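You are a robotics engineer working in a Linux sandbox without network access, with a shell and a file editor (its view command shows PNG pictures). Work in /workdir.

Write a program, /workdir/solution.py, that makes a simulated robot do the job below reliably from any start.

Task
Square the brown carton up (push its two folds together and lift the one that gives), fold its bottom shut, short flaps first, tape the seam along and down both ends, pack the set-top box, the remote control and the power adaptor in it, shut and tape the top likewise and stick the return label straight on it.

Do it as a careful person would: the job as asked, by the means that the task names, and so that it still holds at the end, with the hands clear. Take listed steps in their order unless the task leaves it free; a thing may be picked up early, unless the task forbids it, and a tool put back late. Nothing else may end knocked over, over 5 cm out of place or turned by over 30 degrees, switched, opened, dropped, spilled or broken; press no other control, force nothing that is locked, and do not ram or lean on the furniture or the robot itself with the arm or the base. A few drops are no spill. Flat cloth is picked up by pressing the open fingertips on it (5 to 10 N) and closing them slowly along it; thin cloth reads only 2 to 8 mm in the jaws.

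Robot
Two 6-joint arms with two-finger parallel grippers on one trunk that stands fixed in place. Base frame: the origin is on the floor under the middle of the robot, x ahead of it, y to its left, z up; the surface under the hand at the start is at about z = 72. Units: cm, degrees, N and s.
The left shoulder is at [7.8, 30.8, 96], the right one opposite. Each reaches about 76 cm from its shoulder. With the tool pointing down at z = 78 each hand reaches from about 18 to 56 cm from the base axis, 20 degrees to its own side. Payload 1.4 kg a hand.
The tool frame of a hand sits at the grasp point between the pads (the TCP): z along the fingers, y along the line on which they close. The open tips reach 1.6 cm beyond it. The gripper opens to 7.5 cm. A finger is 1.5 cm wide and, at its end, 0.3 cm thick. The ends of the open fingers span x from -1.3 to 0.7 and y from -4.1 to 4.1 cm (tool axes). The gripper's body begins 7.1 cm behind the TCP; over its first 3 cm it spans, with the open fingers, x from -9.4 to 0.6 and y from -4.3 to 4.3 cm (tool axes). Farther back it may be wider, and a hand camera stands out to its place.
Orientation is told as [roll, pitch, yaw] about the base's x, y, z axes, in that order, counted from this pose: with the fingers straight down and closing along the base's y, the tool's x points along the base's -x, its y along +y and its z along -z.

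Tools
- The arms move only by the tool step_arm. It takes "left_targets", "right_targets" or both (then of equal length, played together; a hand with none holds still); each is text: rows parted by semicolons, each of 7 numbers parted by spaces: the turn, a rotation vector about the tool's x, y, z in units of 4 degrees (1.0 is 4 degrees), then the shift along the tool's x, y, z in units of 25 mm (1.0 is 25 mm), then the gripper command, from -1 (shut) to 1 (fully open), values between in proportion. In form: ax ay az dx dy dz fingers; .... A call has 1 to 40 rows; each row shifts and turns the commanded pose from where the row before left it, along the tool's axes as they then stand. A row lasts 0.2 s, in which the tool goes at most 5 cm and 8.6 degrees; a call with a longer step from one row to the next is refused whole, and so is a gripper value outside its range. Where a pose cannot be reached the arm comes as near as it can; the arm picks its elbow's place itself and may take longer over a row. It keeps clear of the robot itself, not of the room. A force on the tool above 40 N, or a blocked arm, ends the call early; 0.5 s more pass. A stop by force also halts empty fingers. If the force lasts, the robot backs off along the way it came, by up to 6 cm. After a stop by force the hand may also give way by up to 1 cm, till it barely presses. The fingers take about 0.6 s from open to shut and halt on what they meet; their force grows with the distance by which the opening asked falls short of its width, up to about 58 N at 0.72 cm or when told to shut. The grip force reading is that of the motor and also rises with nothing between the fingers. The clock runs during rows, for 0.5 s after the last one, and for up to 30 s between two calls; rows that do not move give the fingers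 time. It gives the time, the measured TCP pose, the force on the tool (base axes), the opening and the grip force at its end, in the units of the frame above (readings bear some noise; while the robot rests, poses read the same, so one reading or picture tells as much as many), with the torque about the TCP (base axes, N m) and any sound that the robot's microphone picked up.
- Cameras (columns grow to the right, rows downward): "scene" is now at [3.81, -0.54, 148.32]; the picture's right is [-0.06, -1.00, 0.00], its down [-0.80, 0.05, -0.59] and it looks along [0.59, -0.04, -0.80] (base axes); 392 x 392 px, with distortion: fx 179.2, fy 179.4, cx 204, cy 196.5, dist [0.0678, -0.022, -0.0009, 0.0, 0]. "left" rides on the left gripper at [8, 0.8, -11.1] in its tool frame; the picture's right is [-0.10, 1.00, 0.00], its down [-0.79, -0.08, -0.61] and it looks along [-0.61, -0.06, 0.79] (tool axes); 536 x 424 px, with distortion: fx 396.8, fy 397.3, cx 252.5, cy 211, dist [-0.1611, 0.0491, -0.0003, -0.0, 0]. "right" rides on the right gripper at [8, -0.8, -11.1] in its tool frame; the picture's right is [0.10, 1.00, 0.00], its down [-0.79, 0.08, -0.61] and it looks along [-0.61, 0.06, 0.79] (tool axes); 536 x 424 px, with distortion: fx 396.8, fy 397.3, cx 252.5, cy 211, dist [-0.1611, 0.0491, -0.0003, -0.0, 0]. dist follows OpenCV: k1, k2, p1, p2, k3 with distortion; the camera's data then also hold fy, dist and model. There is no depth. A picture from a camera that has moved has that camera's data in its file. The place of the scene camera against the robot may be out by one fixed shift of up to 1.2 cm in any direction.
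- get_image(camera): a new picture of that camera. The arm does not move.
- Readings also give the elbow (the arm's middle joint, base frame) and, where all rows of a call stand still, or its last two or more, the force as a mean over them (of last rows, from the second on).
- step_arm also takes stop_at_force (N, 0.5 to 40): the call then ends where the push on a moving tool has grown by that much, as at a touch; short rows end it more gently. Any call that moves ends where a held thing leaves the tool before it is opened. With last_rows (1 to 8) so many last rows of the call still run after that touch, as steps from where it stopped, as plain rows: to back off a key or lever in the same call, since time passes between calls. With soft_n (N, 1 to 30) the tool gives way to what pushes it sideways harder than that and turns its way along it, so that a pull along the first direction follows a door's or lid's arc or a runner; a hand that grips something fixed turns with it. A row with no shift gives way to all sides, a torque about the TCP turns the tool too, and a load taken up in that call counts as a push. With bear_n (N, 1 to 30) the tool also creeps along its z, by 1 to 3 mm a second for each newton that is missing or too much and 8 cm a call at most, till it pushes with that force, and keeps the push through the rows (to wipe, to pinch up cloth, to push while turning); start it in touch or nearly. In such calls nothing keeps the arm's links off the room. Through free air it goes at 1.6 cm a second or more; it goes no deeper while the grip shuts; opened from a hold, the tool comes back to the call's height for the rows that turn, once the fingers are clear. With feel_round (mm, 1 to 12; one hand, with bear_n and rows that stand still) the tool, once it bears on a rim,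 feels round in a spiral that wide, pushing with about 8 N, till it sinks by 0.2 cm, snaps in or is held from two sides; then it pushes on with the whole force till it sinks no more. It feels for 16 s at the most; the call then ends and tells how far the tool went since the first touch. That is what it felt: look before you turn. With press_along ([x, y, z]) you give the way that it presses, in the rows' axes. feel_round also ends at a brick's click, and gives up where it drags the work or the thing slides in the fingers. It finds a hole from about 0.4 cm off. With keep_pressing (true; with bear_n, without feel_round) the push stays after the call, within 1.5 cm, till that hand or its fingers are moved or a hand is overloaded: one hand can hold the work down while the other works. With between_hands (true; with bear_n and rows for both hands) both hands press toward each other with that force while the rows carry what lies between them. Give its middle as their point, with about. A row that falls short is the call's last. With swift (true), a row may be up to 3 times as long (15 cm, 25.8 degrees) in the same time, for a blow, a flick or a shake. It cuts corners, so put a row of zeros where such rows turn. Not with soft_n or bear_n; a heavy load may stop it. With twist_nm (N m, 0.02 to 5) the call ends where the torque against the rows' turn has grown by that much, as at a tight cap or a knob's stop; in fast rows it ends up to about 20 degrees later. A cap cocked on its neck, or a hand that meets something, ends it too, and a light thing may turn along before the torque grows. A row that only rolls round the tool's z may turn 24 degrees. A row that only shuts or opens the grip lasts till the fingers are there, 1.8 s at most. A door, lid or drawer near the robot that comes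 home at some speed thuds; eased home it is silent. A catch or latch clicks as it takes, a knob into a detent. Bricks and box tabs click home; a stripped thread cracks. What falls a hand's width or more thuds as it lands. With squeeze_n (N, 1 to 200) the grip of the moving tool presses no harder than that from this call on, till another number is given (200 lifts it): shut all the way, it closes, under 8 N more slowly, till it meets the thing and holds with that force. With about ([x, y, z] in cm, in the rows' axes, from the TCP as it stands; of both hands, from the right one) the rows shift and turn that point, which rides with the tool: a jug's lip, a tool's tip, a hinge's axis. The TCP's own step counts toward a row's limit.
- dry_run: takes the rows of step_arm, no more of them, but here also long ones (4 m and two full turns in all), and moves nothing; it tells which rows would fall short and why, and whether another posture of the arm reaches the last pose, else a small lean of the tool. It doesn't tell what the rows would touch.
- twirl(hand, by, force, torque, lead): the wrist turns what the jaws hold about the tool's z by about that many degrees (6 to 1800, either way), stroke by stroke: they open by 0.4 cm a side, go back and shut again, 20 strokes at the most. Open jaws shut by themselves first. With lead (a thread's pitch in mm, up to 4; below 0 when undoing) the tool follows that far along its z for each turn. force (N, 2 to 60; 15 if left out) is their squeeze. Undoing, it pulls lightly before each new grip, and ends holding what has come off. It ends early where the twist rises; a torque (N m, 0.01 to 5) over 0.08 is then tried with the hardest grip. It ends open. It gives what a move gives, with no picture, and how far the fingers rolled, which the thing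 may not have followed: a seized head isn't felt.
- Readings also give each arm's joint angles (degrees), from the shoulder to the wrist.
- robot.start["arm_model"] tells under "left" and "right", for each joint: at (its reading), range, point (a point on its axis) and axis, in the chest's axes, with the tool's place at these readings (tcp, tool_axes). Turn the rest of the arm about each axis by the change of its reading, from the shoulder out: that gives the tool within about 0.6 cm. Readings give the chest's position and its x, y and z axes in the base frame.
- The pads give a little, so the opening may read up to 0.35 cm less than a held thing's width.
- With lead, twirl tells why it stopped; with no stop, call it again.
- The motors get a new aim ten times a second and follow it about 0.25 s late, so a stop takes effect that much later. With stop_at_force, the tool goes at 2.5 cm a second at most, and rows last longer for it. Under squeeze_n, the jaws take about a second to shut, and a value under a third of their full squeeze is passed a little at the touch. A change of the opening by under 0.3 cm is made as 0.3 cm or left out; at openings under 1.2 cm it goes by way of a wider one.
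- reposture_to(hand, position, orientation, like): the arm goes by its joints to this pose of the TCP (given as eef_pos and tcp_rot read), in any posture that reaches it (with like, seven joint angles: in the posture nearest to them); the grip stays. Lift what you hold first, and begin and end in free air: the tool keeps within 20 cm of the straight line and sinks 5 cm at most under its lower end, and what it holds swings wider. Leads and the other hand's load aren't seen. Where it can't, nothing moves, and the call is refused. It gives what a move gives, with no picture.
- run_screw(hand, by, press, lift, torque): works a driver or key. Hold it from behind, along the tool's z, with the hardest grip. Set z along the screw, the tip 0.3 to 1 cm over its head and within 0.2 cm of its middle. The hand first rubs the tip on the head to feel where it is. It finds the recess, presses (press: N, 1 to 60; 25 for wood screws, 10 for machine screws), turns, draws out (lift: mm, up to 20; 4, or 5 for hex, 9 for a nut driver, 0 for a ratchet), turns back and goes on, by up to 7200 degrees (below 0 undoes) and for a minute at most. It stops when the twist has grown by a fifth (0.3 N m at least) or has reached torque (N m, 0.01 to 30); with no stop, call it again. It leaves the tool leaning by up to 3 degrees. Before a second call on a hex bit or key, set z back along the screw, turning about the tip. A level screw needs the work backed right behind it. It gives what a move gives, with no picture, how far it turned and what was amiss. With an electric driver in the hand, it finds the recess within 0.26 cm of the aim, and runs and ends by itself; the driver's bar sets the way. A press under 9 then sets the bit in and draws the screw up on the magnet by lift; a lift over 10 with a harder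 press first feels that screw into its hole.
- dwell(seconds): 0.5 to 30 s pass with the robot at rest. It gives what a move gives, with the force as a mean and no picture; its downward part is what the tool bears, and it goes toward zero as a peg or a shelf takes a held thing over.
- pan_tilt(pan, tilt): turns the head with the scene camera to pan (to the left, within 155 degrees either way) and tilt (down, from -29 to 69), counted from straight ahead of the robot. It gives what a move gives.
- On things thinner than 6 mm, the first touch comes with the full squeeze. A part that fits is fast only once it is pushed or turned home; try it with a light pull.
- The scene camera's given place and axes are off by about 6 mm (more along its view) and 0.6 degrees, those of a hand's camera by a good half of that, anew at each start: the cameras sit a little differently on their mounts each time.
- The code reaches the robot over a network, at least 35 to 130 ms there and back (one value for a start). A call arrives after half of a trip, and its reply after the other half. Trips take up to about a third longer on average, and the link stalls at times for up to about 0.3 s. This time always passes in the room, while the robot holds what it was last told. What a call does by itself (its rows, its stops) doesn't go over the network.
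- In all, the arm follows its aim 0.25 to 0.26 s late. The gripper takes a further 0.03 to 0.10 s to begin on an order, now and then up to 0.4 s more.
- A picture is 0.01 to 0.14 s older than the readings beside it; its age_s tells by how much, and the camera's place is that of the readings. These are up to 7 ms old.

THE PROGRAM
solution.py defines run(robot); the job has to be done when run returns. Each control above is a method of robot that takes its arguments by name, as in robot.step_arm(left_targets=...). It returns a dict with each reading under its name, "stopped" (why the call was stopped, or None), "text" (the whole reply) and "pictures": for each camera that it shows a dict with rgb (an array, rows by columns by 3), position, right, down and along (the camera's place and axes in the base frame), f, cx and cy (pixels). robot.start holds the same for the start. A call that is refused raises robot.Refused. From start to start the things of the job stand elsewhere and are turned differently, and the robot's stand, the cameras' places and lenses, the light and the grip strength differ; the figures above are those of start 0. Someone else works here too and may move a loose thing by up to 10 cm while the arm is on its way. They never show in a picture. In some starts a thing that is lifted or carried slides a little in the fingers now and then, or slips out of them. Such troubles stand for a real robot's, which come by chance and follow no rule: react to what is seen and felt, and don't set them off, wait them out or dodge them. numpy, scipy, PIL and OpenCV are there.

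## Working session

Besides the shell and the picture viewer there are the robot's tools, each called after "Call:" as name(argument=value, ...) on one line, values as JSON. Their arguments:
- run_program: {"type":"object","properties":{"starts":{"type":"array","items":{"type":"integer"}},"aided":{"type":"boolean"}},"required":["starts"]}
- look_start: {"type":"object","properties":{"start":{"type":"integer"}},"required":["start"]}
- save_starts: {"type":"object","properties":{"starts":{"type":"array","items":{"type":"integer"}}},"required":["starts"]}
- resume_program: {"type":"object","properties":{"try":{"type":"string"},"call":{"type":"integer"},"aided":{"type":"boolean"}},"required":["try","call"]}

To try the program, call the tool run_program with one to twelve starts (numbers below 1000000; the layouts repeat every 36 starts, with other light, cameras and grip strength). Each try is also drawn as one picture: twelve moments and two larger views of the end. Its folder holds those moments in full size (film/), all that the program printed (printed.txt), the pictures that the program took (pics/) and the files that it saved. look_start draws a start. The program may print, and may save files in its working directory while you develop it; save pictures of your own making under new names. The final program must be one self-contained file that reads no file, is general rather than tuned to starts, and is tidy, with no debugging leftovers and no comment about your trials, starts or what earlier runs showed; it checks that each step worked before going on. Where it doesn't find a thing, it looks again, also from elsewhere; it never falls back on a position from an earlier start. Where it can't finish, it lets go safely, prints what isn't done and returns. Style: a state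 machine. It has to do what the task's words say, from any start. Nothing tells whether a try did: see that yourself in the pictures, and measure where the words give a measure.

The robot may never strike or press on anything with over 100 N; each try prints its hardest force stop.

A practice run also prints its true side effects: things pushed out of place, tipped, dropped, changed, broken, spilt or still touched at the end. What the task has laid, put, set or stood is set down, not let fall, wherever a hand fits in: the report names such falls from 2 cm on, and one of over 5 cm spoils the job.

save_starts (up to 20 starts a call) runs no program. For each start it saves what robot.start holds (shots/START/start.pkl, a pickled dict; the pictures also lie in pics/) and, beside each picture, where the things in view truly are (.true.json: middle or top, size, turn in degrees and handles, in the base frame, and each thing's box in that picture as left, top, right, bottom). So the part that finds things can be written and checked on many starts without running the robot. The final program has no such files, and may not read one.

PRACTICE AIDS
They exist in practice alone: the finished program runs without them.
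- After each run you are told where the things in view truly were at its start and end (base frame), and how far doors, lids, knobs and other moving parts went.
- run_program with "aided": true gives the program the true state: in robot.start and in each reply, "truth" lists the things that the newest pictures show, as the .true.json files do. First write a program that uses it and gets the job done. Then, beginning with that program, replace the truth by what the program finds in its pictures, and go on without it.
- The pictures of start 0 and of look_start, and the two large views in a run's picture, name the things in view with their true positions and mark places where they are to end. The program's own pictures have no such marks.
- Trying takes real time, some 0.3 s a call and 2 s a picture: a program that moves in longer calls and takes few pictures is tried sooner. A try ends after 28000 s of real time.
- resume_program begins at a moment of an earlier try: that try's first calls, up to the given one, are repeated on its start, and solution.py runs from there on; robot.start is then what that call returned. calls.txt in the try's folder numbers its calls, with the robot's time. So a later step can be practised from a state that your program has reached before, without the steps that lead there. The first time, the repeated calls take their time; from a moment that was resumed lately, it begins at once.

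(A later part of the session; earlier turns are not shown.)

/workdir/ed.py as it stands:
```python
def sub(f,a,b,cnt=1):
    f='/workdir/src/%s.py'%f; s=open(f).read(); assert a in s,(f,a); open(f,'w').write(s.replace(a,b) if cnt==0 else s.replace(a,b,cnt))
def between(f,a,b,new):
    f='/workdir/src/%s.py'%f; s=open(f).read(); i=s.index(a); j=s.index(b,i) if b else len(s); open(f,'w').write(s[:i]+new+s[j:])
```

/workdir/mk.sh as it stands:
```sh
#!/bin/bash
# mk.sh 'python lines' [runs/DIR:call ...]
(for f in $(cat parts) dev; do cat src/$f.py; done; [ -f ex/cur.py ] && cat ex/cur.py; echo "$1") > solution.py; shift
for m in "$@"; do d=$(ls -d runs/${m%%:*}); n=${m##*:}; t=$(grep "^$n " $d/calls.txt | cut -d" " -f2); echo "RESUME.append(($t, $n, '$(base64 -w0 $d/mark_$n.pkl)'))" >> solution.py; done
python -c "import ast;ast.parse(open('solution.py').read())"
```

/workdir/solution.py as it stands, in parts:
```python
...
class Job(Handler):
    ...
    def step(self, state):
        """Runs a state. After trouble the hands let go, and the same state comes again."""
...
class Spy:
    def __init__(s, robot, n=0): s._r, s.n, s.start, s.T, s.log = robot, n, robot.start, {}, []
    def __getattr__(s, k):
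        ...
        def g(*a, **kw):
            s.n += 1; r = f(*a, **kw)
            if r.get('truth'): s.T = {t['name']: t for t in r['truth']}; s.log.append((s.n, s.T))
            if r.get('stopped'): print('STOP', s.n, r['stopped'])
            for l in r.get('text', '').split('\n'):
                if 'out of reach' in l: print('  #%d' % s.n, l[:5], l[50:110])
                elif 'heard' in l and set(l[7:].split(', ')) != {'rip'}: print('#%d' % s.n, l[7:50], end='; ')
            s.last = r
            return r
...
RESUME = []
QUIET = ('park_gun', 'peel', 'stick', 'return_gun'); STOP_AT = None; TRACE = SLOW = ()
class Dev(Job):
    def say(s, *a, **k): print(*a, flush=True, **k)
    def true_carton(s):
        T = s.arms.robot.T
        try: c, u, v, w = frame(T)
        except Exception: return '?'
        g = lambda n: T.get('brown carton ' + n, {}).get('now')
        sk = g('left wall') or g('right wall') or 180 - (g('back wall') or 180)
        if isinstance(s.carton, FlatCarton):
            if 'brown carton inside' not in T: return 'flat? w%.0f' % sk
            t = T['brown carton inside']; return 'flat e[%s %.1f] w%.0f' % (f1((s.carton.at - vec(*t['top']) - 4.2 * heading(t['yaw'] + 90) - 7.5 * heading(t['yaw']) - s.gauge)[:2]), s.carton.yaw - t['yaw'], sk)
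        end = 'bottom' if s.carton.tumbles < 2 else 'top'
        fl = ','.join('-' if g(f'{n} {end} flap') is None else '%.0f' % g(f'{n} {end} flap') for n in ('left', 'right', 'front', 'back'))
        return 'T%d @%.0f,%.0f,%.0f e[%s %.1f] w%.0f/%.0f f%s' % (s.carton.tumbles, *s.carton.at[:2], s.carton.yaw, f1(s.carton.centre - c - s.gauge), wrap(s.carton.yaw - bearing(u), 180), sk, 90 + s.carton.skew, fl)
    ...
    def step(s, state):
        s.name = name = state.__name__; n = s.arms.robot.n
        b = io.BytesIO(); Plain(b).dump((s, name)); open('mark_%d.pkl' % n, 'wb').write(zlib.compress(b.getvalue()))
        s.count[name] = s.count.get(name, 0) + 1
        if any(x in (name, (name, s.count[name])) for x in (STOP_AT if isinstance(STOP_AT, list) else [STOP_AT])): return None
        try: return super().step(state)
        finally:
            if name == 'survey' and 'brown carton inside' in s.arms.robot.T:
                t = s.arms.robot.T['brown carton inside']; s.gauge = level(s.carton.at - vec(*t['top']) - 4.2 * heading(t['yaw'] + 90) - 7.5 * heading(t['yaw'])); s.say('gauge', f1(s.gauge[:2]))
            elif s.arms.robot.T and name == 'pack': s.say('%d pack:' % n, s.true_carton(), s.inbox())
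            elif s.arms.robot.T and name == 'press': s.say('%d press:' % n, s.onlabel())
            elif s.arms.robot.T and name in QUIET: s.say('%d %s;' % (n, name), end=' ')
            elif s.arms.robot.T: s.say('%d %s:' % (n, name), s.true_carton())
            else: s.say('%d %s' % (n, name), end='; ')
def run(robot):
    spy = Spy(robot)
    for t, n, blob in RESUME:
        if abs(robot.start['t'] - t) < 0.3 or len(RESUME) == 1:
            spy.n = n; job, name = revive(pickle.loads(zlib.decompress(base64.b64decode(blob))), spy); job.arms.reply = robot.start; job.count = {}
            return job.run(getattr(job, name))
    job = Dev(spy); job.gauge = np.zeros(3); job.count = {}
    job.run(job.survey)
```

Call:
run_program(starts=[0,1,2,3], aided=true)

```text
start 0: the program crashed; ended at 109 s after 80 calls; force stops 1, the hardest at 42 N; side effects: none; picture: runs/081_start0/film.png
truly, at the start (base frame, cm): brown carton middle [39.0, -19.2, 72.2], turned -83.0 degrees; set-top box middle [38.2, 1.4, 73.4], turned -180.0 degrees; brown carton inside top [34.8, -19.7, 79.8], turned -83.0 degrees; remote control middle [46.2, 11.0, 73.0], turned 36.0 degrees; power adaptor middle [52.3, -1.2, 73.5], turned 46.0 degrees; return label middle [67.7, 4.7, 79.5], turned -96.0 degrees; brown carton left bottom flap middle [30.4, -16.7, 72.8], turned to 0.0 degrees (shut 90.0, open 0.0); brown carton left wall middle [38.6, -15.8, 72.8], turned to 2.0 degrees (shut 90.0, open 0.0); brown carton front bottom flap middle [30.4, -20.2, 72.2], turned to 0.0 degrees (shut 90.0, open 0.0); brown carton left top flap middle [46.8, -14.8, 72.8], turned to 0.0 degrees (shut 90.0, open 0.0); brown carton back bottom flap middle [32.1, -35.1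, 73.1], turned to 0.0 degrees (shut 90.0, open 0.0); brown carton front top flap middle [47.6, -18.3, 72.2], turned to 0.0 degrees (shut 90.0, open 0.0); brown carton back wall middle [40.7, -34.1, 73.1], turned to 178.0 degrees (shut 90.0, open 0.0); brown carton back top flap middle [49.3, -33.2, 73.1], turned to 0.0 degrees (shut 90.0, open 0.0); blue tape gun middle [52.7, -55.8, 74.9], turned 0.0 degrees
truly, at the end (base frame, cm): brown carton middle [40.0, -27.2, 72.2], turned -79.0 degrees; set-top box middle [38.2, 1.4, 73.4], turned -180.0 degrees; remote control middle [46.2, 11.0, 73.0], turned 36.0 degrees; power adaptor middle [52.3, -1.2, 73.5], turned 46.0 degrees; return label middle [67.7, 4.7, 79.5], turned -96.0 degrees; brown carton back wall middle [41.8, -36.4, 84.2], turned to 128.9 degrees (shut 90.0, open 0.0); brown carton left wall middle [38.7, -20.9, 78.3], turned to 51.1 degrees (shut 90.0, open 0.0); brown carton back bottom flap middle [33.3, -38.1, 84.2], turned to -0.0 degrees (shut 90.0, open 0.0); brown carton left top flap middle [46.8, -19.3, 78.3], turned to -0.0 degrees (shut 90.0, open 0.0); brown carton back top flap middle [50.3, -34.8, 84.2], turned to -0.0 degrees (shut 90.0, open 0.0); brown carton left bottom flap middle [30.6, -22.5, 78.3], turned to -0.0 degrees (shut 90.0, open 0.0); brown carton right bottom flap middle [34.9, -44.3, 78.1], turned to -0.0 degrees (shut 90.0, open 0.0); brown carton front top flap middle [48.4, -25.5, 72.2], turned to 0.7 degrees (shut 90.0, open 0.0); brown carton front bottom flap middle [31.5, -28.9, 72.2], turned to 0.6 degrees (shut 90.0, open 0.0); blue tape gun middle [47.6, -64.1, 74.9], turned 15.0 degrees; label feeder middle [71.0, 4.3, 75.7], turned -96.0 degrees
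truly, parts that move: brown carton left bottom flap turns from 90 (shut) to 0 (open) degrees: 0 at the start, 0 to 0 on the way, -0 at the end; brown carton left wall turns from 90 (shut) to 0 (open) degrees: 2 at the start, 2 to 54.5 on the way, 51.1 at the end; brown carton front bottom flap turns from 90 (shut) to 0 (open) degrees: 0 at the start, 0 to 0.6 on the way, 0.6 at the end; brown carton left top flap turns from 90 (shut) to 0 (open) degrees: 0 at the start, 0 to 0 on the way, -0 at the end; brown carton back bottom flap turns from 90 (shut) to 0 (open) degrees: 0 at the start, 0 to 0 on the way, -0 at the end; brown carton front top flap turns from 90 (shut) to 0 (open) degrees: 0 at the start, 0 to 0.7 on the way, 0.7 at the end; brown carton back wall turns from 90 (shut) to 0 (open) degrees: 178 at the start, 125.5 to 178 on the way, 128.9 at the end; brown carton back top flap turns from 90 (shut) to 0 (open) degrees: 0 at the start, 0 to 0 on the way, -0 at the end
gauge -1.8 -1.5
40 park_gun; 65 make_room: flat e[0.0 0.1 -1.5] w2
STOP 80 stopped in row 27 (left hand): the force on the tool passed its limit at 42 N (the readings are from after the stop); the commanded pose is now the measured one
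67 square: flat e[-1.5 7.9 -5.5] w54
Traceback (most recent call last):
  File "solution.py", line 2147, in step
    return state()
  File "solution.py", line 1920, in square
    self.through([stop(*row) for row in ((20, 14), (35, 12), (50, 9), (70, 7), (90, 6), (100, 6), (112, 6))], speed=1, hold=1)
    ~~~~~~~~~~~~^^^^^^^^^^^^^^^^^^^^^^^^^^^^^^^^^^^^^^^^^^^^^^^^^^^^^^^^^^^^^^^^^^^^^^^^^^^^^^^^^^^^^^^^^^^^^^^^^^^^^^^^^^^^^^
  File "solution.py", line 2236, in through
    else: super().through(stops, **o)
          ~~~~~~~~~~~~~~~^^^^^^^^^^^^
  File "solution.py", line 1652, in through
    self.go({hand: [stop[hand] for stop in stops] for hand in stops[0]}, **options)
    ~~~~~~~^^^^^^^^^^^^^^^^^^^^^^^^^^^^^^^^^^^^^^^^^^^^^^^^^^^^^^^^^^^^^^^^^^^^^^^^
  File "solution.py", line 2228, in go
    try: super().go(ways, **o)
         ~~~~~~~~~~^^^^^^^^^^^
  File "solution.py", line 1648, in go
    raise Trouble("an arm was stopped")
<run_path>.Trouble: an arm was stopped

During handling of the above exception, another exception occurred:

Traceback (most recent call last):
  File "solution.py", line 2269, in run
    job.run(job.survey)
    ~~~~~~~^^^^^^^^^^^^
  File "solution.py", line 2160, in run
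    state = self.step(state)
  File "solution.py", line 2253, in step
    try: return super().step(state)
                ~~~~~~~~~~~~^^^^^^^
  File "solution.py", line 2148, in step
    except troubles as trouble:
TypeError: catching classes that do not inherit from BaseException is not allowed

start 1: the program crashed; ended at 79 s after 56 calls; force stops 1, the hardest at 40 N; side effects: none; picture: runs/081_start1/film.png
truly, at the start (base frame, cm): brown carton middle [41.7, -8.0, 72.2], turned -109.0 degrees; set-top box middle [28.8, 12.3, 73.4], turned -92.0 degrees; brown carton inside top [37.7, -6.6, 79.8], turned -109.0 degrees; remote control middle [38.0, 16.5, 73.0], turned -92.0 degrees; power adaptor middle [46.8, 15.2, 73.5], turned -157.0 degrees; return label middle [61.1, 12.6, 79.5], turned -91.0 degrees; brown carton back bottom flap middle [28.6, -19.3, 73.1], turned to 0.0 degrees (shut 90.0, open 0.0); brown carton back wall middle [36.8, -22.2, 73.1], turned to 178.0 degrees (shut 90.0, open 0.0); brown carton front bottom flap middle [33.5, -5.2, 72.2], turned to 0.0 degrees (shut 90.0, open 0.0); brown carton left bottom flap middle [35.0, -2.0, 72.8], turned to 0.0 degrees (shut 90.0, open 0.0); brown carton left wall middle [42.8, -4.7, 72.8], turned to 2.0 degrees (shut 90.0, open 0.0); brown carton back top flap middle [45.0, -25.0, 73.1], turned to 0.0 degrees (shut 90.0, open 0.0); brown carton front top flap middle [49.9, -10.8, 72.2], turned to 0.0 degrees (shut 90.0, open 0.0); brown carton left top flap middle [50.6, -7.4, 72.8], turned to 0.0 degrees (shut 90.0, open 0.0); blue tape gun middle [47.9, -42.2, 74.9], turned 13.0 degrees; label feeder middle [64.4, 12.6, 75.7], turned -91.0 degrees
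truly, at the end (base frame, cm): set-top box middle [28.8, 12.3, 73.4], turned -92.0 degrees; brown carton inside top [37.7, -6.6, 79.8], turned -109.0 degrees; remote control middle [38.0, 16.5, 73.0], turned -92.0 degrees; power adaptor middle [46.8, 15.2, 73.5], turned -157.0 degrees; return label middle [61.1, 12.6, 79.5], turned -91.0 degrees; blue tape gun middle [47.9, -44.0, 74.9], turned 11.0 degrees; brown carton right top flap middle [43.4, -28.2, 72.4], turned to -0.0 degrees (shut 90.0, open 0.0); brown carton back top flap middle [45.0, -25.0, 73.1], turned to 0.0 degrees (shut 90.0, open 0.0); brown carton right wall middle [35.6, -25.5, 72.4], turned to 2.0 degrees (shut 90.0, open 0.0); brown carton back wall middle [36.8, -22.2, 73.1], turned to 178.0 degrees (shut 90.0, open 0.0); brown carton back bottom flap middle [28.6, -19.3, 73.1], turned to 0.0 degrees (shut 90.0, open 0.0); brown carton front top flap middle [49.9, -10.8, 72.2], turned to 0.0 degrees (shut 90.0, open 0.0); brown carton left top flap middle [50.6, -7.4, 72.8], turned to 0.0 degrees (shut 90.0, open 0.0); carton leaflet middle [77.2, -19.8, 85.3], turned -92.0 degrees; brown carton left wall middle [42.8, -4.7, 72.8], turned to 2.0 degrees (shut 90.0, open 0.0); brown carton front bottom flap middle [33.5, -5.2, 72.2], turned to 0.0 degrees (shut 90.0, open 0.0)
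truly, parts that move: brown carton back bottom flap turns from 90 (shut) to 0 (open) degrees: 0 at the start, 0 to 0 on the way, 0 at the end; brown carton back wall turns from 90 (shut) to 0 (open) degrees: 178 at the start, 178 to 178 on the way, 178 at the end; brown carton front bottom flap turns from 90 (shut) to 0 (open) degrees: 0 at the start, 0 to 0 on the way, 0 at the end; brown carton left bottom flap turns from 90 (shut) to 0 (open) degrees: 0 at the start, 0 to 0 on the way, 0 at the end; brown carton left wall turns from 90 (shut) to 0 (open) degrees: 2 at the start, 2 to 2 on the way, 2 at the end; brown carton back top flap turns from 90 (shut) to 0 (open) degrees: 0 at the start, 0 to 0 on the way, 0 at the end; brown carton front top flap turns from 90 (shut) to 0 (open) degrees: 0 at the start, 0 to 0 on the way, 0 at the end; brown carton left top flap turns from 90 (shut) to 0 (open) degrees: 0 at the start, 0 to 0 on the way, 0 at the end
gauge -1.5 -0.6
STOP 54 stopped in row 1 (right hand): the force on the tool passed its limit at 40 N (the readings are from after the stop); the commanded pose is now the measured one
STOP 56 stopped in row 1 (right hand): the held thing left the tool; the commanded pose is now the measured one
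40 park_gun; Traceback (most recent call last):
  File "solution.py", line 2147, in step
    return state()
  File "solution.py", line 1860, in park_gun
    self.put("right", plan[1])
    ~~~~~~~~^^^^^^^^^^^^^^^^^^
  File "solution.py", line 1687, in put
    arms.travel({hand: grasp.hover(place, 0)}, self.obstacles())
    ~~~~~~~~~~~^^^^^^^^^^^^^^^^^^^^^^^^^^^^^^^^^^^^^^^^^^^^^^^^^
  File "solution.py", line 523, in travel
    raise Trouble("an arm was stopped on its way")
<run_path>.Trouble: an arm was stopped on its way

During handling of the above exception, another exception occurred:

Traceback (most recent call last):
  File "solution.py", line 2269, in run
    job.run(job.survey)
    ~~~~~~~^^^^^^^^^^^^
  File "solution.py", line 2160, in run
    state = self.step(state)
  File "solution.py", line 2253, in step
    try: return super().step(state)
                ~~~~~~~~~~~~^^^^^^^
  File "solution.py", line 2148, in step
    except troubles as trouble:
TypeError: catching classes that do not inherit from BaseException is not allowed

start 2: the program crashed; ended at 136 s after 94 calls; force stops 0; side effects: rt carton back is still touched; picture: runs/081_start2/film.png
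truly, at the start (base frame, cm): set-top box middle [27.1, 12.0, 73.4], turned 79.0 degrees; brown carton inside top [35.9, -13.5, 79.8], turned -89.0 degrees; remote control middle [44.3, 14.0, 73.0], turned -1.0 degrees; power adaptor middle [38.8, 6.1, 73.5], turned -13.0 degrees; return label middle [58.0, 9.2, 79.5], turned -99.0 degrees; brown carton front bottom flap middle [31.4, -13.6, 72.2], turned to 0.0 degrees (shut 90.0, open 0.0); brown carton left bottom flap middle [31.8, -10.1, 72.8], turned to 0.0 degrees (shut 90.0, open 0.0); brown carton back bottom flap middle [31.7, -28.6, 73.1], turned to 0.0 degrees (shut 90.0, open 0.0); brown carton left wall middle [40.0, -9.9, 72.8], turned to 2.0 degrees (shut 90.0, open 0.0); brown carton back wall middle [40.3, -28.4, 73.1], turned to 178.0 degrees (shut 90.0, open 0.0); brown carton left top flap middle [48.3, -9.8, 72.8], turned to 0.0 degrees (shut 90.0, open 0.0); brown carton front top flap middle [48.7, -13.3, 72.2], turned to 0.0 degrees (shut 90.0, open 0.0); brown carton back top flap middle [48.9, -28.3, 73.1], turned to 0.0 degrees (shut 90.0, open 0.0); blue tape gun middle [44.7, -49.7, 74.9], turned 7.0 degrees
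truly, at the end (base frame, cm): brown carton middle [42.4, -6.5, 72.2], turned -93.0 degrees; set-top box middle [27.1, 12.0, 73.4], turned 79.0 degrees; brown carton inside top [38.2, -6.2, 79.9], turned -93.0 degrees; remote control middle [44.3, 14.0, 73.0], turned -1.0 degrees; power adaptor middle [39.7, 6.8, 73.5], turned -2.0 degrees; return label middle [58.0, 9.2, 79.5], turned -99.0 degrees; brown carton right wall middle [41.3, -25.0, 72.5], turned to 2.0 degrees (shut 90.0, open 0.0); brown carton back wall middle [41.5, -21.4, 73.1], turned to 178.0 degrees (shut 90.0, open 0.0); brown carton right bottom flap middle [33.1, -24.5, 72.4], turned to 0.0 degrees (shut 90.0, open 0.0); brown carton back bottom flap middle [32.9, -20.9, 73.1], turned to 0.0 degrees (shut 90.0, open 0.0); brown carton back top flap middle [50.2, -21.9, 73.1], turned to 0.0 degrees (shut 90.0, open 0.0); brown carton left wall middle [42.6, -3.0, 72.9], turned to 2.0 degrees (shut 90.0, open 0.0); brown carton front bottom flap middle [33.8, -6.0, 72.2], turned to 0.1 degrees (shut 90.0, open 0.0); brown carton front top flap middle [51.0, -7.0, 72.2], turned to 0.0 degrees (shut 90.0, open 0.0); brown carton left bottom flap middle [34.4, -2.5, 72.8], turned to 0.0 degrees (shut 90.0, open 0.0); brown carton left top flap middle [50.8, -3.4, 72.9], turned to 0.0 degrees (shut 90.0, open 0.0)
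truly, parts that move: brown carton front bottom flap turns from 90 (shut) to 0 (open) degrees: 0 at the start, 0 to 0.1 on the way, 0.1 at the end; brown carton left bottom flap turns from 90 (shut) to 0 (open) degrees: 0 at the start, 0 to 0 on the way, 0 at the end; brown carton back bottom flap turns from 90 (shut) to 0 (open) degrees: 0 at the start, 0 to 0 on the way, 0 at the end; brown carton left wall turns from 90 (shut) to 0 (open) degrees: 2 at the start, 2 to 2 on the way, 2 at the end; brown carton back wall turns from 90 (shut) to 0 (open) degrees: 178 at the start, 178 to 178 on the way, 178 at the end; brown carton left top flap turns from 90 (shut) to 0 (open) degrees: 0 at the start, 0 to 0 on the way, 0 at the end; brown carton front top flap turns from 90 (shut) to 0 (open) degrees: 0 at the start, 0 to 0 on the way, 0 at the end; brown carton back top flap turns from 90 (shut) to 0 (open) degrees: 0 at the start, 0 to 0 on the way, 0 at the end
gauge -1.4 -1.0
40 park_gun; 64 make_room: flat e[1.3 -1.3 -3.0] w2
75 make_room: flat e[0.0 -0.2 -1.3] w2
77 square: flat e[1.1 -9.9 5.0] w2
Traceback (most recent call last):
  File "solution.py", line 2147, in step
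    return state()
  File "solution.py", line 1919, in square
    raise Trouble("the fold does not give")
<run_path>.Trouble: the fold does not give

During handling of the above exception, another exception occurred:

Traceback (most recent call last):
  File "solution.py", line 2269, in run
    job.run(job.survey)
    ~~~~~~~^^^^^^^^^^^^
  File "solution.py", line 2160, in run
    state = self.step(state)
  File "solution.py", line 2253, in step
    try: return super().step(state)
                ~~~~~~~~~~~~^^^^^^^
  File "solution.py", line 2148, in step
    except troubles as trouble:
TypeError: catching classes that do not inherit from BaseException is not allowed

start 3: the program crashed; ended at 141 s after 97 calls; force stops 0; side effects: rt carton back is still touched; picture: runs/081_start3/film.png
truly, at the start (base frame, cm): brown carton middle [49.0, -8.7, 72.2], turned -90.0 degrees; set-top box middle [41.5, 9.3, 73.4], turned -4.0 degrees; brown carton inside top [44.8, -8.7, 79.8], turned -90.0 degrees; remote control middle [44.9, 19.2, 73.0], turned -18.0 degrees; power adaptor middle [53.1, 9.0, 73.5], turned -86.0 degrees; return label middle [63.8, 12.8, 79.5], turned -90.0 degrees; brown carton left bottom flap middle [40.8, -5.2, 72.8], turned to 0.0 degrees (shut 90.0, open 0.0); brown carton front bottom flap middle [40.4, -8.7, 72.2], turned to 0.0 degrees (shut 90.0, open 0.0); brown carton back bottom flap middle [40.4, -23.7, 73.1], turned to 0.0 degrees (shut 90.0, open 0.0); brown carton left wall middle [49.0, -5.2, 72.8], turned to 2.0 degrees (shut 90.0, open 0.0); brown carton back wall middle [49.0, -23.7, 73.1], turned to 178.0 degrees (shut 90.0, open 0.0); brown carton left top flap middle [57.2, -5.2, 72.8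], turned to 0.0 degrees (shut 90.0, open 0.0); brown carton front top flap middle [57.6, -8.7, 72.2], turned to 0.0 degrees (shut 90.0, open 0.0); brown carton back top flap middle [57.6, -23.7, 73.1], turned to 0.0 degrees (shut 90.0, open 0.0)
truly, at the end (base frame, cm): brown carton middle [46.5, -2.4, 72.2], turned -95.0 degrees; set-top box middle [41.5, 11.8, 73.4], turned -3.0 degrees; brown carton inside top [42.3, -2.0, 79.9], turned -95.0 degrees; remote control middle [44.9, 19.2, 73.0], turned -18.0 degrees; power adaptor middle [53.3, 10.3, 73.5], turned -96.0 degrees; return label middle [63.8, 12.8, 79.5], turned -90.0 degrees; brown carton right wall middle [44.9, -20.8, 72.4], turned to 2.0 degrees (shut 90.0, open 0.0); brown carton back wall middle [45.2, -17.3, 73.1], turned to 178.0 degrees (shut 90.0, open 0.0); brown carton back bottom flap middle [36.6, -16.6, 73.1], turned to 0.0 degrees (shut 90.0, open 0.0); brown carton right bottom flap middle [36.6, -20.1, 72.4], turned to 0.0 degrees (shut 90.0, open 0.0); brown carton back top flap middle [53.8, -18.1, 73.1], turned to 0.0 degrees (shut 90.0, open 0.0); brown carton front bottom flap middle [37.9, -1.6, 72.2], turned to 0.1 degrees (shut 90.0, open 0.0); brown carton left wall middle [46.8, 1.1, 72.8], turned to 2.0 degrees (shut 90.0, open 0.0); brown carton left bottom flap middle [38.6, 1.8, 72.8], turned to 0.0 degrees (shut 90.0, open 0.0); brown carton front top flap middle [55.1, -3.1, 72.2], turned to 0.0 degrees (shut 90.0, open 0.0); brown carton left top flap middle [55.0, 0.4, 72.8], turned to 0.0 degrees (shut 90.0, open 0.0)
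truly, parts that move: brown carton left bottom flap turns from 90 (shut) to 0 (open) degrees: 0 at the start, 0 to 0 on the way, 0 at the end; brown carton front bottom flap turns from 90 (shut) to 0 (open) degrees: 0 at the start, 0 to 0.1 on the way, 0.1 at the end; brown carton back bottom flap turns from 90 (shut) to 0 (open) degrees: 0 at the start, 0 to 0 on the way, 0 at the end; brown carton left wall turns from 90 (shut) to 0 (open) degrees: 2 at the start, 2 to 2 on the way, 2 at the end; brown carton back wall turns from 90 (shut) to 0 (open) degrees: 178 at the start, 178 to 178 on the way, 178 at the end; brown carton left top flap turns from 90 (shut) to 0 (open) degrees: 0 at the start, 0 to 0 on the way, 0 at the end; brown carton front top flap turns from 90 (shut) to 0 (open) degrees: 0 at the start, 0 to 0 on the way, 0 at the end; brown carton back top flap turns from 90 (shut) to 0 (open) degrees: 0 at the start, 0 to 0 on the way, 0 at the end
gauge -0.1 -0.0
40 park_gun; 66 make_room: flat e[-1.9 -0.9 3.0] w2
78 make_room: flat e[0.2 0.0 0.7] w2
80 square: flat e[-0.7 -11.5 2.6] w2
Traceback (most recent call last):
  File "solution.py", line 2147, in step
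    return state()
  File "solution.py", line 1919, in square
    raise Trouble("the fold does not give")
<run_path>.Trouble: the fold does not give

During handling of the above exception, another exception occurred:

Traceback (most recent call last):
  File "solution.py", line 2269, in run
    job.run(job.survey)
    ~~~~~~~^^^^^^^^^^^^
  File "solution.py", line 2160, in run
    state = self.step(state)
  File "solution.py", line 2253, in step
    try: return super().step(state)
                ~~~~~~~~~~~~^^^^^^^
  File "solution.py", line 2148, in step
    except troubles as trouble:
TypeError: catching classes that do not inherit from BaseException is not allowed
```

View /workdir/runs/081_start3/film.png

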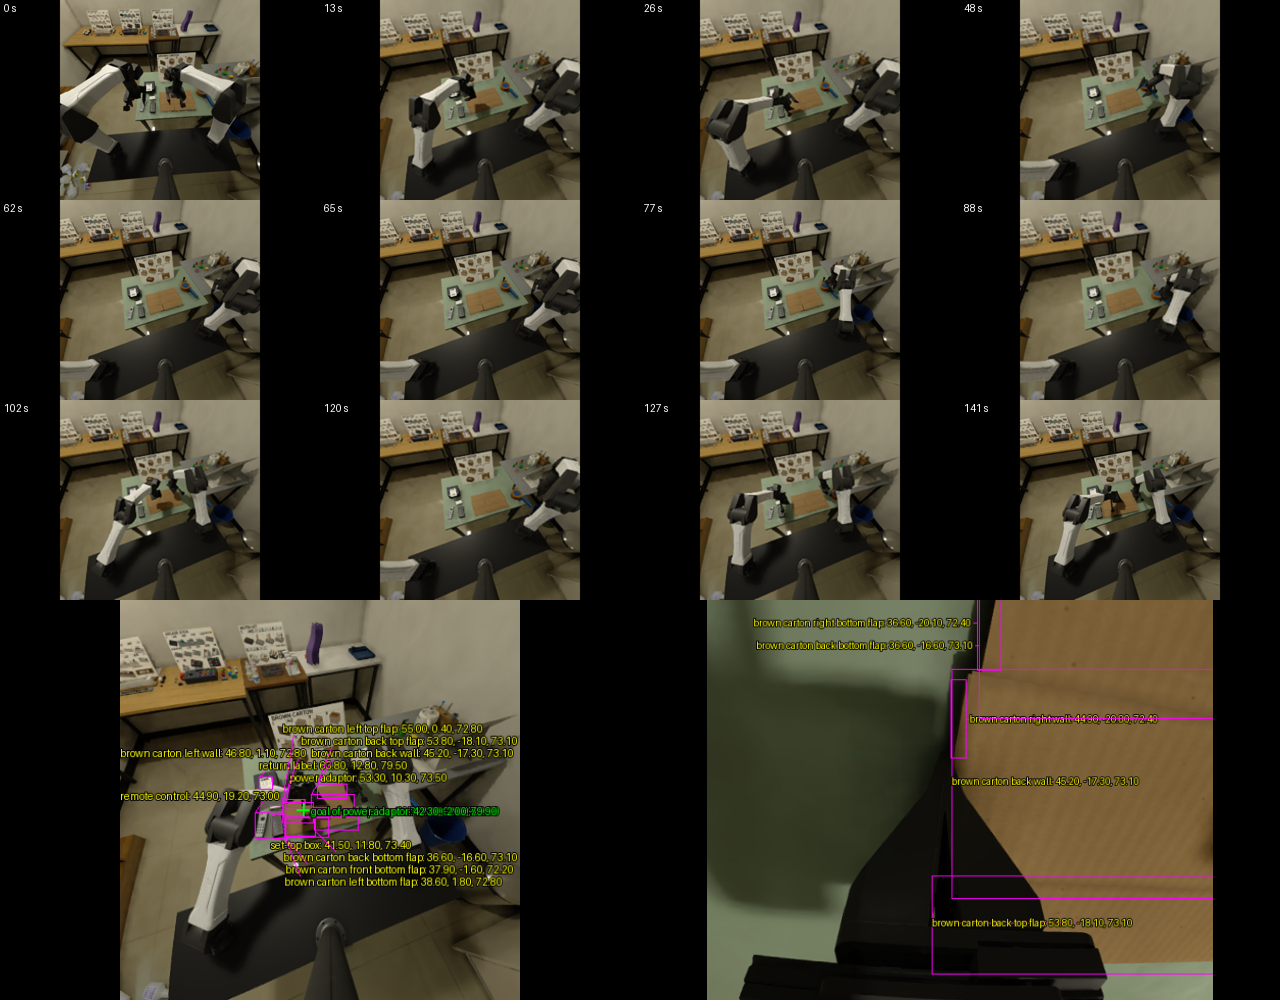

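```bash
cd /workdir && tail -22 runs/081_start3/calls.txt | cut -c1-200; echo; tail -8 runs/081_start1/calls.txt | cut -c1-200; ls runs/081_start3 runs/081_start3/film; cat src/eyes.py
```

```text
76 109.0 s step_arm
77 112.0 s step_arm
78 113.9 s step_arm
79 119.5 s step_arm
80 119.7 s get_image
81 124.9 s step_arm
82 125.9 s step_arm
83 126.9 s step_arm
84 127.7 s step_arm
85 127.8 s get_image
86 128.0 s get_image
87 128.1 s get_image
88 130.2 s step_arm
89 131.0 s step_arm
90 131.8 s step_arm
91 133.3 s step_arm
92 135.1 s step_arm
93 136.8 s step_arm
94 137.8 s step_arm
95 138.8 s step_arm
96 139.9 s step_arm
97 140.9 s step_arm

49 72.3 s get_image
50 72.4 s get_image
51 73.6 s step_arm
52 75.0 s step_arm
53 75.8 s step_arm
54 76.8 s step_arm
55 78.2 s step_arm
56 79.4 s step_arm
runs/081_start3:
calls.txt
film
film.png
mark_0.pkl
mark_40.pkl
mark_66.pkl
mark_78.pkl
mark_80.pkl
pics
printed.txt
solution.py

runs/081_start3/film:
00_0s.png
01_13s.png
02_26s.png
03_48s.png
04_62s.png
05_65s.png
06_77s.png
07_88s.png
08_102s.png
09_120s.png
10_127s.png
11_141s.png


# ---------------------------------------------------------------- the cameras

class Eyes:
    """Takes pictures and places them in the one frame that the cameras and the arms share."""

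    FIX_SPREAD = {"scene": (0.5, 0.5, 0.6, 0.4, 0.4, 0.4), "left": (0.2,) * 3 + (0.25,) * 3, "right": (0.2,) * 3 + (0.25,) * 3}
    OFFSET_SPREAD = (1, 1, 1, 3, 2, 2)

    def __init__(self, arms):
        self.arms, self.mount, self.colour = arms, {}, {}
        self.fix = {camera: np.zeros(6) for camera in self.FIX_SPREAD}
        for hand in SIDE:
            view, (p, R) = View(arms.robot.start["pictures"][hand]), arms.reading(hand)
            self.mount[hand] = (R.T @ (view.at - p), R.T @ view.R)

    def told(self, camera, view):
        """What the robot tells of a camera's place: the pose itself, or the arm's joint angles."""
        if camera == "scene":
            return view.at, view.R
        at, R = self.mount[camera]
        return solve_arm(camera, view.at - view.R @ R.T @ at, view.R @ R.T)[0]

    def place(self, camera, told, fix, offset):
        if camera == "scene":
            return told[0] + fix[:3], told[1] @ from_rotvec(fix[3:])
        (p, R), (at, mounted) = arm_pose(camera, told + offset), self.mount[camera]
        return p + R @ (at + fix[:3]), R @ mounted @ from_rotvec(fix[3:])

    def picture(self, camera):
        """A view in plain colours with the robot's own parts left out, and what was told of its place."""
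        arms = self.arms
        view = View(arms.robot.get_image(camera=camera)["pictures"][camera])
        told = self.told(camera, view)
        view.at, view.R = self.place(camera, told, self.fix[camera], arms.offset.get(camera))
        for hand in SIDE:
            aim = arms.now(hand)
            parts, held = arm_parts(hand, aim), placed(arms.load[hand].balls, aim.p, aim.R)
            view = view.without(parts[:3], 0.35) if hand == camera else view.without(parts, 0.9)
            view = view.without([held], 0.6)
        return view, told

    def view(self, camera):
        view = self.picture(camera)[0]
        if camera not in self.colour:
            self.learn_colour(camera, [view])
        view.balance(self.colour[camera])
        return view

    def learn_colour(self, camera, views):
        colours = [colour for colour in (view.table_colour() for view in views) if colour is not None]
        if not colours:
            raise Trouble(f"the {camera} camera does not see the table")
        self.colour[camera] = np.median(colours, 0)

    def aim_at(self, hand, target, eye, roll=0.0):
        """The pose of a hand whose camera looks from eye, with the target clear of the fingers."""
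        along = unit(target - eye)
        right = unit(np.cross(Z, target - shoulder(hand)))
        right = unit(right - (right @ along) * along)
        camera = turn(along, roll) @ np.column_stack([right, np.cross(along, right), along]) @ turn(X, -9)
        R = camera @ self.mount[hand][1].T
        return Aim(eye - R @ self.mount[hand][0], R, WIDEST)

    def lookouts(self, hand, target, blocks, count, distances=(27, 40), slopes=(35, 85)):
        """Free poses from which a hand sees the target, as unlike each other as can be."""
        rng, found, other = np.random.default_rng(0), [], self.arms.balls(OTHER[hand])
        for _ in range(4000):
            way, slope = heading(bearing(shoulder(hand) - target) + rng.uniform(-80, 80)), heading(rng.uniform(*slopes))
            aim = self.aim_at(hand, target, target + rng.uniform(*distances) * (slope[0] * way + slope[1] * Z), rng.uniform(-70, 70))
            if margin(hand, aim) > 8 and room(hand, aim, blocks, other=other) > 1.5:
                found.append(aim)
            if len(found) == 8 * count:
                break
        if len(found) < count:
            raise Trouble(f"the {hand} hand finds no place to look from")
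        angles, picked = np.array([solve_arm(hand, aim.p, aim.R)[0] for aim in found]), [0]
        while len(picked) < count:
            picked.append(int(cdist(angles, angles[picked]).min(1).argmax()))
        return [found[k] for k in sorted(picked, key=lambda k: angles[k, 5])]

    def calibrate(self, flat, blocks):
        """Lets both hands look at the flat carton from many sides; finds the joints' offsets and the cameras' errors.

        Returns the carton as it lies in the shared frame, or None if the pictures do not agree."""
        arms, shots = self.arms, [("scene", *self.picture("scene"))]
        for hand in SIDE:
            for aim in self.lookouts(hand, level(flat.at, flat.height), blocks, 8):
                arms.travel({hand: aim}, blocks)
                shots.append((hand, *self.picture(hand)))
            arms.travel({hand: rest_aim(hand)}, blocks)
            self.learn_colour(hand, [view for camera, view, _ in shots if camera == hand])
        shots.append(("scene", *self.picture("scene")))
        for camera, view, _ in shots:
            view.balance(self.colour[camera])
        looks = [flat.look(view) for _, view, _ in shots]
        if fitted(flat, looks[:1]).way_from(fitted(flat, looks[-1:], (4, 3, 2, 1, 0.6))) > 0.6:
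            return None

        def unpack(numbers):
            parts = np.split(numbers[3:], 5)
            return dict(zip(self.FIX_SPREAD, parts)), dict(zip(SIDE, parts[3:]))

        def model(numbers):
            (fix, offset), faces = unpack(numbers), flat.shifted(numbers).faces()
            places = [self.place(camera, told, fix[camera], offset.get(camera)) for camera, _, told in shots]
            return [(faces - at) @ R for at, R in places]

        spread = np.concatenate([(2, 2, 3), *self.FIX_SPREAD.values(), self.OFFSET_SPREAD, self.OFFSET_SPREAD])
        numbers, _, agreeing = fit_edges(looks, model, spread, (6, 5, 4, 3, 2, 1.2, 0.8, 0.6, 0.6), 0.12)
        if min(sum(n >= 12 for n, shot in zip(agreeing, shots) if shot[0] == hand) for hand in SIDE) < 6:
            return None
        self.fix, arms.offset = unpack(numbers)
        for hand in SIDE:
            arms.resync(hand)
        return flat.shifted(numbers)
```

```bash
cd /workdir && cat src/things.py
```

```text
# ---------------------------------------------------------------- the things of the job

def sheet(x0, x1, half_width, z0, z1):
    return [(x0, -half_width, z0), (x1, -half_width, z1), (x1, half_width, z1), (x0, half_width, z0)]


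def neutral(view):
    """Grey, black and white, as against the green table and the brown card."""
    shade = 1 - ramp(view.light, 0.15, 0.55)
    pinkness, warmth = view.pinkness + 0.06 * shade, view.warmth - 0.14 * shade
    return ramp(pinkness, 0.03, 0.075) * ramp(-warmth, -0.11, -0.06) * ramp(view.warmth, -0.22, -0.15)


def white_look(view, point):
    """Printed white near a point, lit or in shadow: neutral and about as bright as the brightest thing close by."""
    def square(size):
        return np.ones((2 * round(0.5 * size * view.focal[0] / norm(point - view.at)) + 1,) * 2)

    light = cv2.morphologyEx(view.light, cv2.MORPH_CLOSE, square(0.8))
    likeness = neutral(view) * ramp(light / (cv2.dilate(light, square(2.5)) + 0.01), 0.6, 0.8) * ramp(light, 0.55, 0.8)
    return Look(view, likeness, np.log(light + 0.1) + 3 * view.pinkness)


class Thing:
    """A thing on the table: where it stands, its outline and bulk in its own frame, and how it looks."""

    name, yaws, spread = "", range(0, 180, 6), (2.0, 2.0, 8.0)
    height, floor, footing = TABLE, TABLE, 6.0

    def __init__(self, at=(50, -15, 0), yaw=0.0):
        self.at, self.yaw, self.known = level(at), yaw, False

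    @property
    def R(self):
        return turn(Z, self.yaw)

    def but(self, **changes):
        other = copy.copy(self)
        vars(other).update(changes)
        return other

    def shifted(self, numbers):
        """A copy, changed by the numbers of a fit."""
        return self.but(at=self.at + level(numbers), yaw=self.yaw + numbers[2])

    def outline(self):
        return np.concatenate([block.faces() for block in self.bulk()])

    def faces(self):
        return self.at + self.outline() @ self.R.T

    def blocks(self):
        return [block.placed(self.at, self.R) for block in self.bulk()]

    def balls(self, step=3.0):
        return np.concatenate([block.balls(step) for block in self.blocks()])

    def towards(self, other, share):
        return self.but(at=self.at + share * (other.at - self.at), yaw=self.yaw + share * (other.yaw - self.yaw))

    def way_from(self, other):
        """How far its corners lie from those of another placing."""
        return float(np.linalg.norm(self.faces() - other.faces(), axis=-1).max())


class Card(Thing):
    name = "carton"

    def look(self, view):
        return Look(view, ramp(view.warmth, 0.12, 0.19) * ramp(view.redness, 0.075, 0.115), view.warm)


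class FlatCarton(Card):
    """Its x runs from the fold that stays down to the fold that gives."""

    yaws, height, footing = range(-170, 10, 3), 73.3, 12.0

    def outline(self):
        return np.array([sheet(-18.5, -3.5, 11.9, 72.75, 73.27), sheet(-3.5, 18.5, 12.4, 73.3, 73.3),
                         sheet(-18.5, 3.5, 12.4, 72.35, 72.35), sheet(3.5, 18.5, 11.9, 72.35, 72.85)])

    def bulk(self):
        return [Block.between((-18.5, -12.4, TABLE), (18.5, 12.4, 73.3))]


class Carton(Card):
    """The squared carton. Its x runs along the seams; each tumble takes it a quarter turn away from the robot.

    The flaps of the end that is up, or comes up next, are told in the order -x, +x, near, far: 0 is open, 90 shut."""

    LENGTH, WIDTH, DEPTH, SHORT_FLAP, LONG_FLAP = 22.1, 15.6, 9.6, 7.1, 7.6
    MIDDLES = (79.8, 84.45, 79.8, 77.15)
    OUTWARD = (-X, X, Y, -Y)

    def __init__(self, at, yaw):
        super().__init__(at, yaw)
        self.tumbles, self.skew, self.flaps, self.spread = 0, 0.0, np.zeros(4), (2.0, 2.0, 6.0, 12.0)

    yaws = property(lambda self: self.yaw + np.arange(-40, 41, 5.0))
    height = property(lambda self: self.MIDDLES[self.tumbles])
    footing = property(lambda self: (7.0, 10.0, 14.0, 9.5)[self.tumbles])
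    centre = property(lambda self: level(self.at, self.height))
    rim = property(lambda self: self.centre + self.DEPTH / 2 * Z)
    taped = property(lambda self: self.tumbles > 1 or self.flaps.min() == 90)
    along = property(lambda self: heading(self.yaw))
    away = property(lambda self: heading(self.yaw - 90))

    def shifted(self, numbers):
        other = super().shifted(numbers)
        if len(numbers) > 3 and not self.taped:
            other.skew = self.skew + numbers[3]
        return other

    def tumbled(self):
        return self.but(tumbles=self.tumbles + 1, skew=0.0 if self.taped else self.skew, flaps=np.zeros(4))

    def outline(self):
        half, faces = vec(self.LENGTH, self.WIDTH, self.DEPTH) / 2, []
        for k, out in enumerate(self.OUTWARD):
            edge, side = half * out, half * np.cross(Z, out)
            faces.append([edge - side - half * Z, edge + side - half * Z, edge + side + half * Z, edge - side + half * Z])
            for up, angle in ((Z, self.flaps[k]), (-Z, 0 if self.tumbles < 2 else 90)):
                cos, sin, _ = heading(angle)
                hinge, flap = edge + half * up + 0.2 * sin * up, (self.SHORT_FLAP if k < 2 else self.LONG_FLAP) * (cos * up - sin * out)
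                faces.append([hinge - side, hinge + side, hinge + side + flap, hinge - side + flap])
        (cos, sin, _), lying = heading(self.skew), 1 - self.tumbles % 2
        faces = np.array(faces) @ np.array([X, (-sin, cos, 0), Z]) @ turn(X, -90 * lying).T
        return faces + (self.height - lying * half[1] * (1 - cos)) * Z

    def bulk(self):
        corners = self.outline().reshape(-1, 3)
        return [Block.between(corners.min(0), corners.max(0))]

    def top_in(self, view):
        """What a view shows on top of the carton: an "open" mouth, a "taped" seam or "plain" card."""
        block = self.blocks()[0]
        pixels = view.project(block.centre + np.array([[(x, y, block.size[2] / 2) for x in range(-8, 9, 2)]
                                                       for y in (-1, 0, 1, -5, -4, 4, 5)]) @ block.R.T)
        warmth = sample(view.warmth, pixels)
        if np.percentile(sample(view.light, pixels), 20) < 0.25:
            return "open"
        return "taped" if np.median(warmth[:3]) - np.median(warmth[3:]) > 0.17 else "plain"

    def body(self):
        """The upright carton without its flaps."""
        return Block(self.centre, (self.LENGTH, self.WIDTH, self.DEPTH), self.R)

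    def hinge(self, k):
        """The middle of a flap's hinge, the way out over its wall, and the flap's length."""
        out = self.R @ self.OUTWARD[k]
        return self.rim + out * (self.LENGTH if k < 2 else self.WIDTH) / 2, out, self.SHORT_FLAP if k < 2 else self.LONG_FLAP


class Item(Thing):
    """One of the things to pack: a box, known by its top face."""

    size, jut, weight, middle = vec(0, 0, 0), 0.0, 1.0, Z

    @property
    def height(self):
        return self.floor + self.size[2]

    def outline(self):
        length, width = self.size[:2] / 2
        return np.array([sheet(-length, length, width, self.height, self.height)])

    def bulk(self):
        return [Block((self.floor + self.size[2] / 2) * Z, self.size + 2 * self.jut * X)]

    def look(self, view):
        return Look(view, neutral(view), view.pinkness)

    @property
    def width(self):
        return self.size[1]

    def holds(self):
        """The TCP's places and the tool's frames, in the thing's own frame, at which it can be pinched."""
        for side, lean, flip in itertools.product((0, 8, -8), (0, 12, -12, 25, -25, 40, -40, 55, -55), (1, -1)):
            R = axes(leaning(X, lean, Y, side), flip * X)
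            depth = min(2.0, self.size[2] - 0.45 - abs(R[2, 0]) - 3 * abs(R[2, 1]))
            if depth > 0.8:
                yield (self.size[2] - depth) * Z + (0.8 * R[0, 2]) * X - R @ TIP, R


class SetTopBox(Item):
    name, size, weight = "set-top box", vec(11, 5.6, 2.8), 1.5

    def look(self, view):
        return Look(view, neutral(view) * ramp(-view.light, -1.05, -0.8), view.pinkness - 0.2 * view.light)


class Remote(Item):
    name, size, weight = "remote control", vec(13.5, 3.8, 2), 0.8


class Adaptor(Item):
    """Its prongs jut out of one end."""

    name, size, jut, weight = "power adaptor", vec(6.2, 4.2, 3), 1.7, 0.8

    def look(self, view):
        return white_look(view, level(self.at, self.height))


class Gun(Thing):
    """The tape gun on its side; its x runs from the handle to the roller."""

    name, yaws, height, spread = "tape gun", range(-90, 90, 4), 75.5, (2.0, 2.0, 5.0)
    BALLS = np.array([*[(a, -1.7, 0, 1.8) for a in range(-14, -1, 2)], (9, -2.5, 0, 3.2), (13.5, -4.5, 0, 2.7),
                      *[(*(vec(4.1, 1.1, z) + 4.2 * heading(a)), 1.1) for a in range(0, 360, 30) for z in (-1.8, 1.8)]])
    MIDDLE, ROLLER, HANDLE = 74.9, vec(14.15, -5.1, 0), vec(-5, -1.7, -0.3)
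    TAPING = axes(leaning(-X, 15), X)
    width, weight, middle = 2.2, 5.0, vec(1.5, 0.1, 2.9)

    def holds(self):
        """The hold for taping, then those for carrying."""
        for R in (self.TAPING, *(axes(leaning(-X, lean), -X) for lean in (0, 12, 24, 36))):
            yield self.HANDLE + (self.MIDDLE - TABLE) * Z, R

    def balls(self, step=None):
        return placed(self.BALLS, level(self.at, self.MIDDLE), self.R)

    def outline(self):
        hub = [np.array(sheet(-3.4, 3.4, 1.4, 77.4, 77.4)) @ turn(Z, a).T + (4.1, 1.1, 0) for a in range(0, 180, 45)]
        return np.r_[Block((-7.8, -1.85, self.MIDDLE), (12.8, 2.1, 2.6)).faces(), hub]

    def bulk(self):
        return [Block((-8.3, -1.7, self.MIDDLE), (14, 2.6, 3)), Block((4.1, 1.1, self.MIDDLE), (10.4, 10.4, 5.8)),
                Block((11.5, -3.2, self.MIDDLE), (8, 6.5, 5.8))]

    def look(self, view):
        return Look(view, ramp(-view.warmth, 0.15, 0.3), -view.warm)


class Label(Thing):
    """Its x runs from the end that is pinched, and may be raised, to the other one."""

    name, spread, raised, pressed = "label", (2.0, 2.0, 8.0), 0.0, False
    yaws = property(lambda self: self.yaw + np.arange(-30, 31, 5.0))
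    PINCH = -3.3 * X

    def outline(self):
        return np.array([sheet(-5 + 0.2 * self.raised, -1.7, 3, self.height + self.raised, self.height),
                         sheet(-1.7, 5, 3, self.height, self.height)])

    def point(self, spot):
        return level(self.at, self.height) + self.R @ spot

    def look(self, view):
        return white_look(view, level(self.at, self.height))


class Feeder(Label):
    """The feeder is known by the label that lies on it."""

    name, yaws, height, spread = "label feeder", range(-90, 90, 4), 79.5, (2.0, 2.0, 5.0)

    def outline(self):
        return np.array([sheet(-5, 5, 3, self.height, self.height)])

    def bulk(self):
        return [Block.between((-2.9, -6, TABLE), (9.2, 6, self.height))]


class Table:
    """The edges of the table and the leaflet that stands at its back."""

    def __init__(self, view):
        spots = plan_spots(TABLE)
        green = view.open & (np.abs(view.pinkness) < 0.05) & (np.abs(view.warmth) < 0.05) & (view.light > 0.55)
        top = spots[patches(plan(view, green, TABLE), 100)]
        self.front, self.right = np.percentile(top[:, :2], 0.1, axis=0)
        self.back, self.left = np.percentile(top[:, :2], 99.9, axis=0)
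        paper = plan(view, neutral(view) * (view.light > 0.6) * view.open, TABLE)
        paper = spots[patches(paper * (self.inside(spots) > 0.5) * (spots[..., 0] > self.front + 38), 150)]
        foot = paper[paper[:, 0] < paper[:, 0].min() + 8]
        self.leaflet = Block.between((foot[:, 0].min() - 0.5, foot[:, 1].min() - 1, TABLE), (120, foot[:, 1].max() + 1, 104))

    def inside(self, points):
        """How far points lie within the edges."""
        x, y = points[..., 0], points[..., 1]
        return np.min([x - self.front, self.back - x, self.left - y, y - self.right], 0)


def patches(image, area):
    """The patches of a plan that cover at least so many square centimetres."""
    mask = cv2.morphologyEx((image > 0.5).astype(np.uint8), cv2.MORPH_OPEN, np.ones((4, 4)))
    _, labels, stats, _ = cv2.connectedComponentsWithStats(mask)
    found = (labels > 0) & (stats[labels, cv2.CC_STAT_AREA] * PLAN_STEP ** 2 >= area)
    if not found.any():
        raise Trouble("the table is not in sight")
    return found


def fitted(thing, looks, reaches=(2.5, 1.5, 1.0, 0.7, 0.5)):
    """The thing, set onto its edges in the looks."""
    def model(numbers):
        faces = thing.shifted(numbers).faces()
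        return [look.view.local(faces) for look in looks]

    return thing.shifted(fit_edges(looks, model, thing.spread, reaches, 0.15)[0])


def searched(thing, look, allowed):
    """The thing at the place on the table where it fits a look best."""
    for _ in range(2):
        turned = {yaw: (thing.at, thing.shifted((0, 0, yaw - thing.yaw)).faces()) for yaw in thing.yaws}
        at, yaw = search_plan(look, turned, thing.height, allowed)
        thing = thing.shifted((*(at - thing.at)[:2], yaw - thing.yaw))
    return thing
```

```bash
cd /workdir && python - <<'E'
from ed import *
sub('dev',"s._r, s.n, s.start, s.T, s.log = robot, n, robot.start, {}, []","s._r, s.n, s.start, s.T, s.log, s.Refused = robot, n, robot.start, {}, [], robot.Refused")
sub('dev',"print('STOP', s.n, r['stopped'])","print('STOP', s.n, r['stopped'].replace('the force on the tool passed its limit','force')[11:].split(' (the read')[0].split(';')[0])")
sub('dev',"""        try: return super().step(state)
        finally:""","""        try: return super().step(state)
        except Exception as e:
            import traceback; s.say('CRASH', repr(e)[:200], [(f.name, f.line[:50]) for f in traceback.extract_tb(e.__traceback__)[-3:]])
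        finally:""")
sub('dev',"class Dev(Job):\n","""class Dev(Job):
    def let_go(s):
        s.troubles = getattr(s, 'troubles', 0) + 1
        if s.troubles > MOST_TROUBLES: s.say('gave up'); s.gave_up = True; return
        super().let_go()
""")
sub('dev',"        if any(x in (name","        if getattr(s, 'gave_up', 0) or any(x in (name")
sub('dev',"STOP_AT = None;","STOP_AT = None; MOST_TROUBLES = 0;")
sub('dev',"job.count = {}\n            return","job.count = {}; job.troubles = 0\n            return")
E
./mk.sh "STOP_AT='tumble'; TRACE=('square',)" 081_start3:80 081_start2:77 081_start0:67; grep -n "RESUME.append" solution.py | cut -c1-60
```

```text
2277:RESUME.append((119.7, 80, 'eJytWXt8FNUV3mR3kxBAbKugUmV4
2278:RESUME.append((114.3, 77, 'eJytWXl4E9e1lxcZY8AkQEjaNLZC
2279:RESUME.append((86.2, 67, 'eJytWXl0E9fVly3JNsY4YTlACB8oN
```

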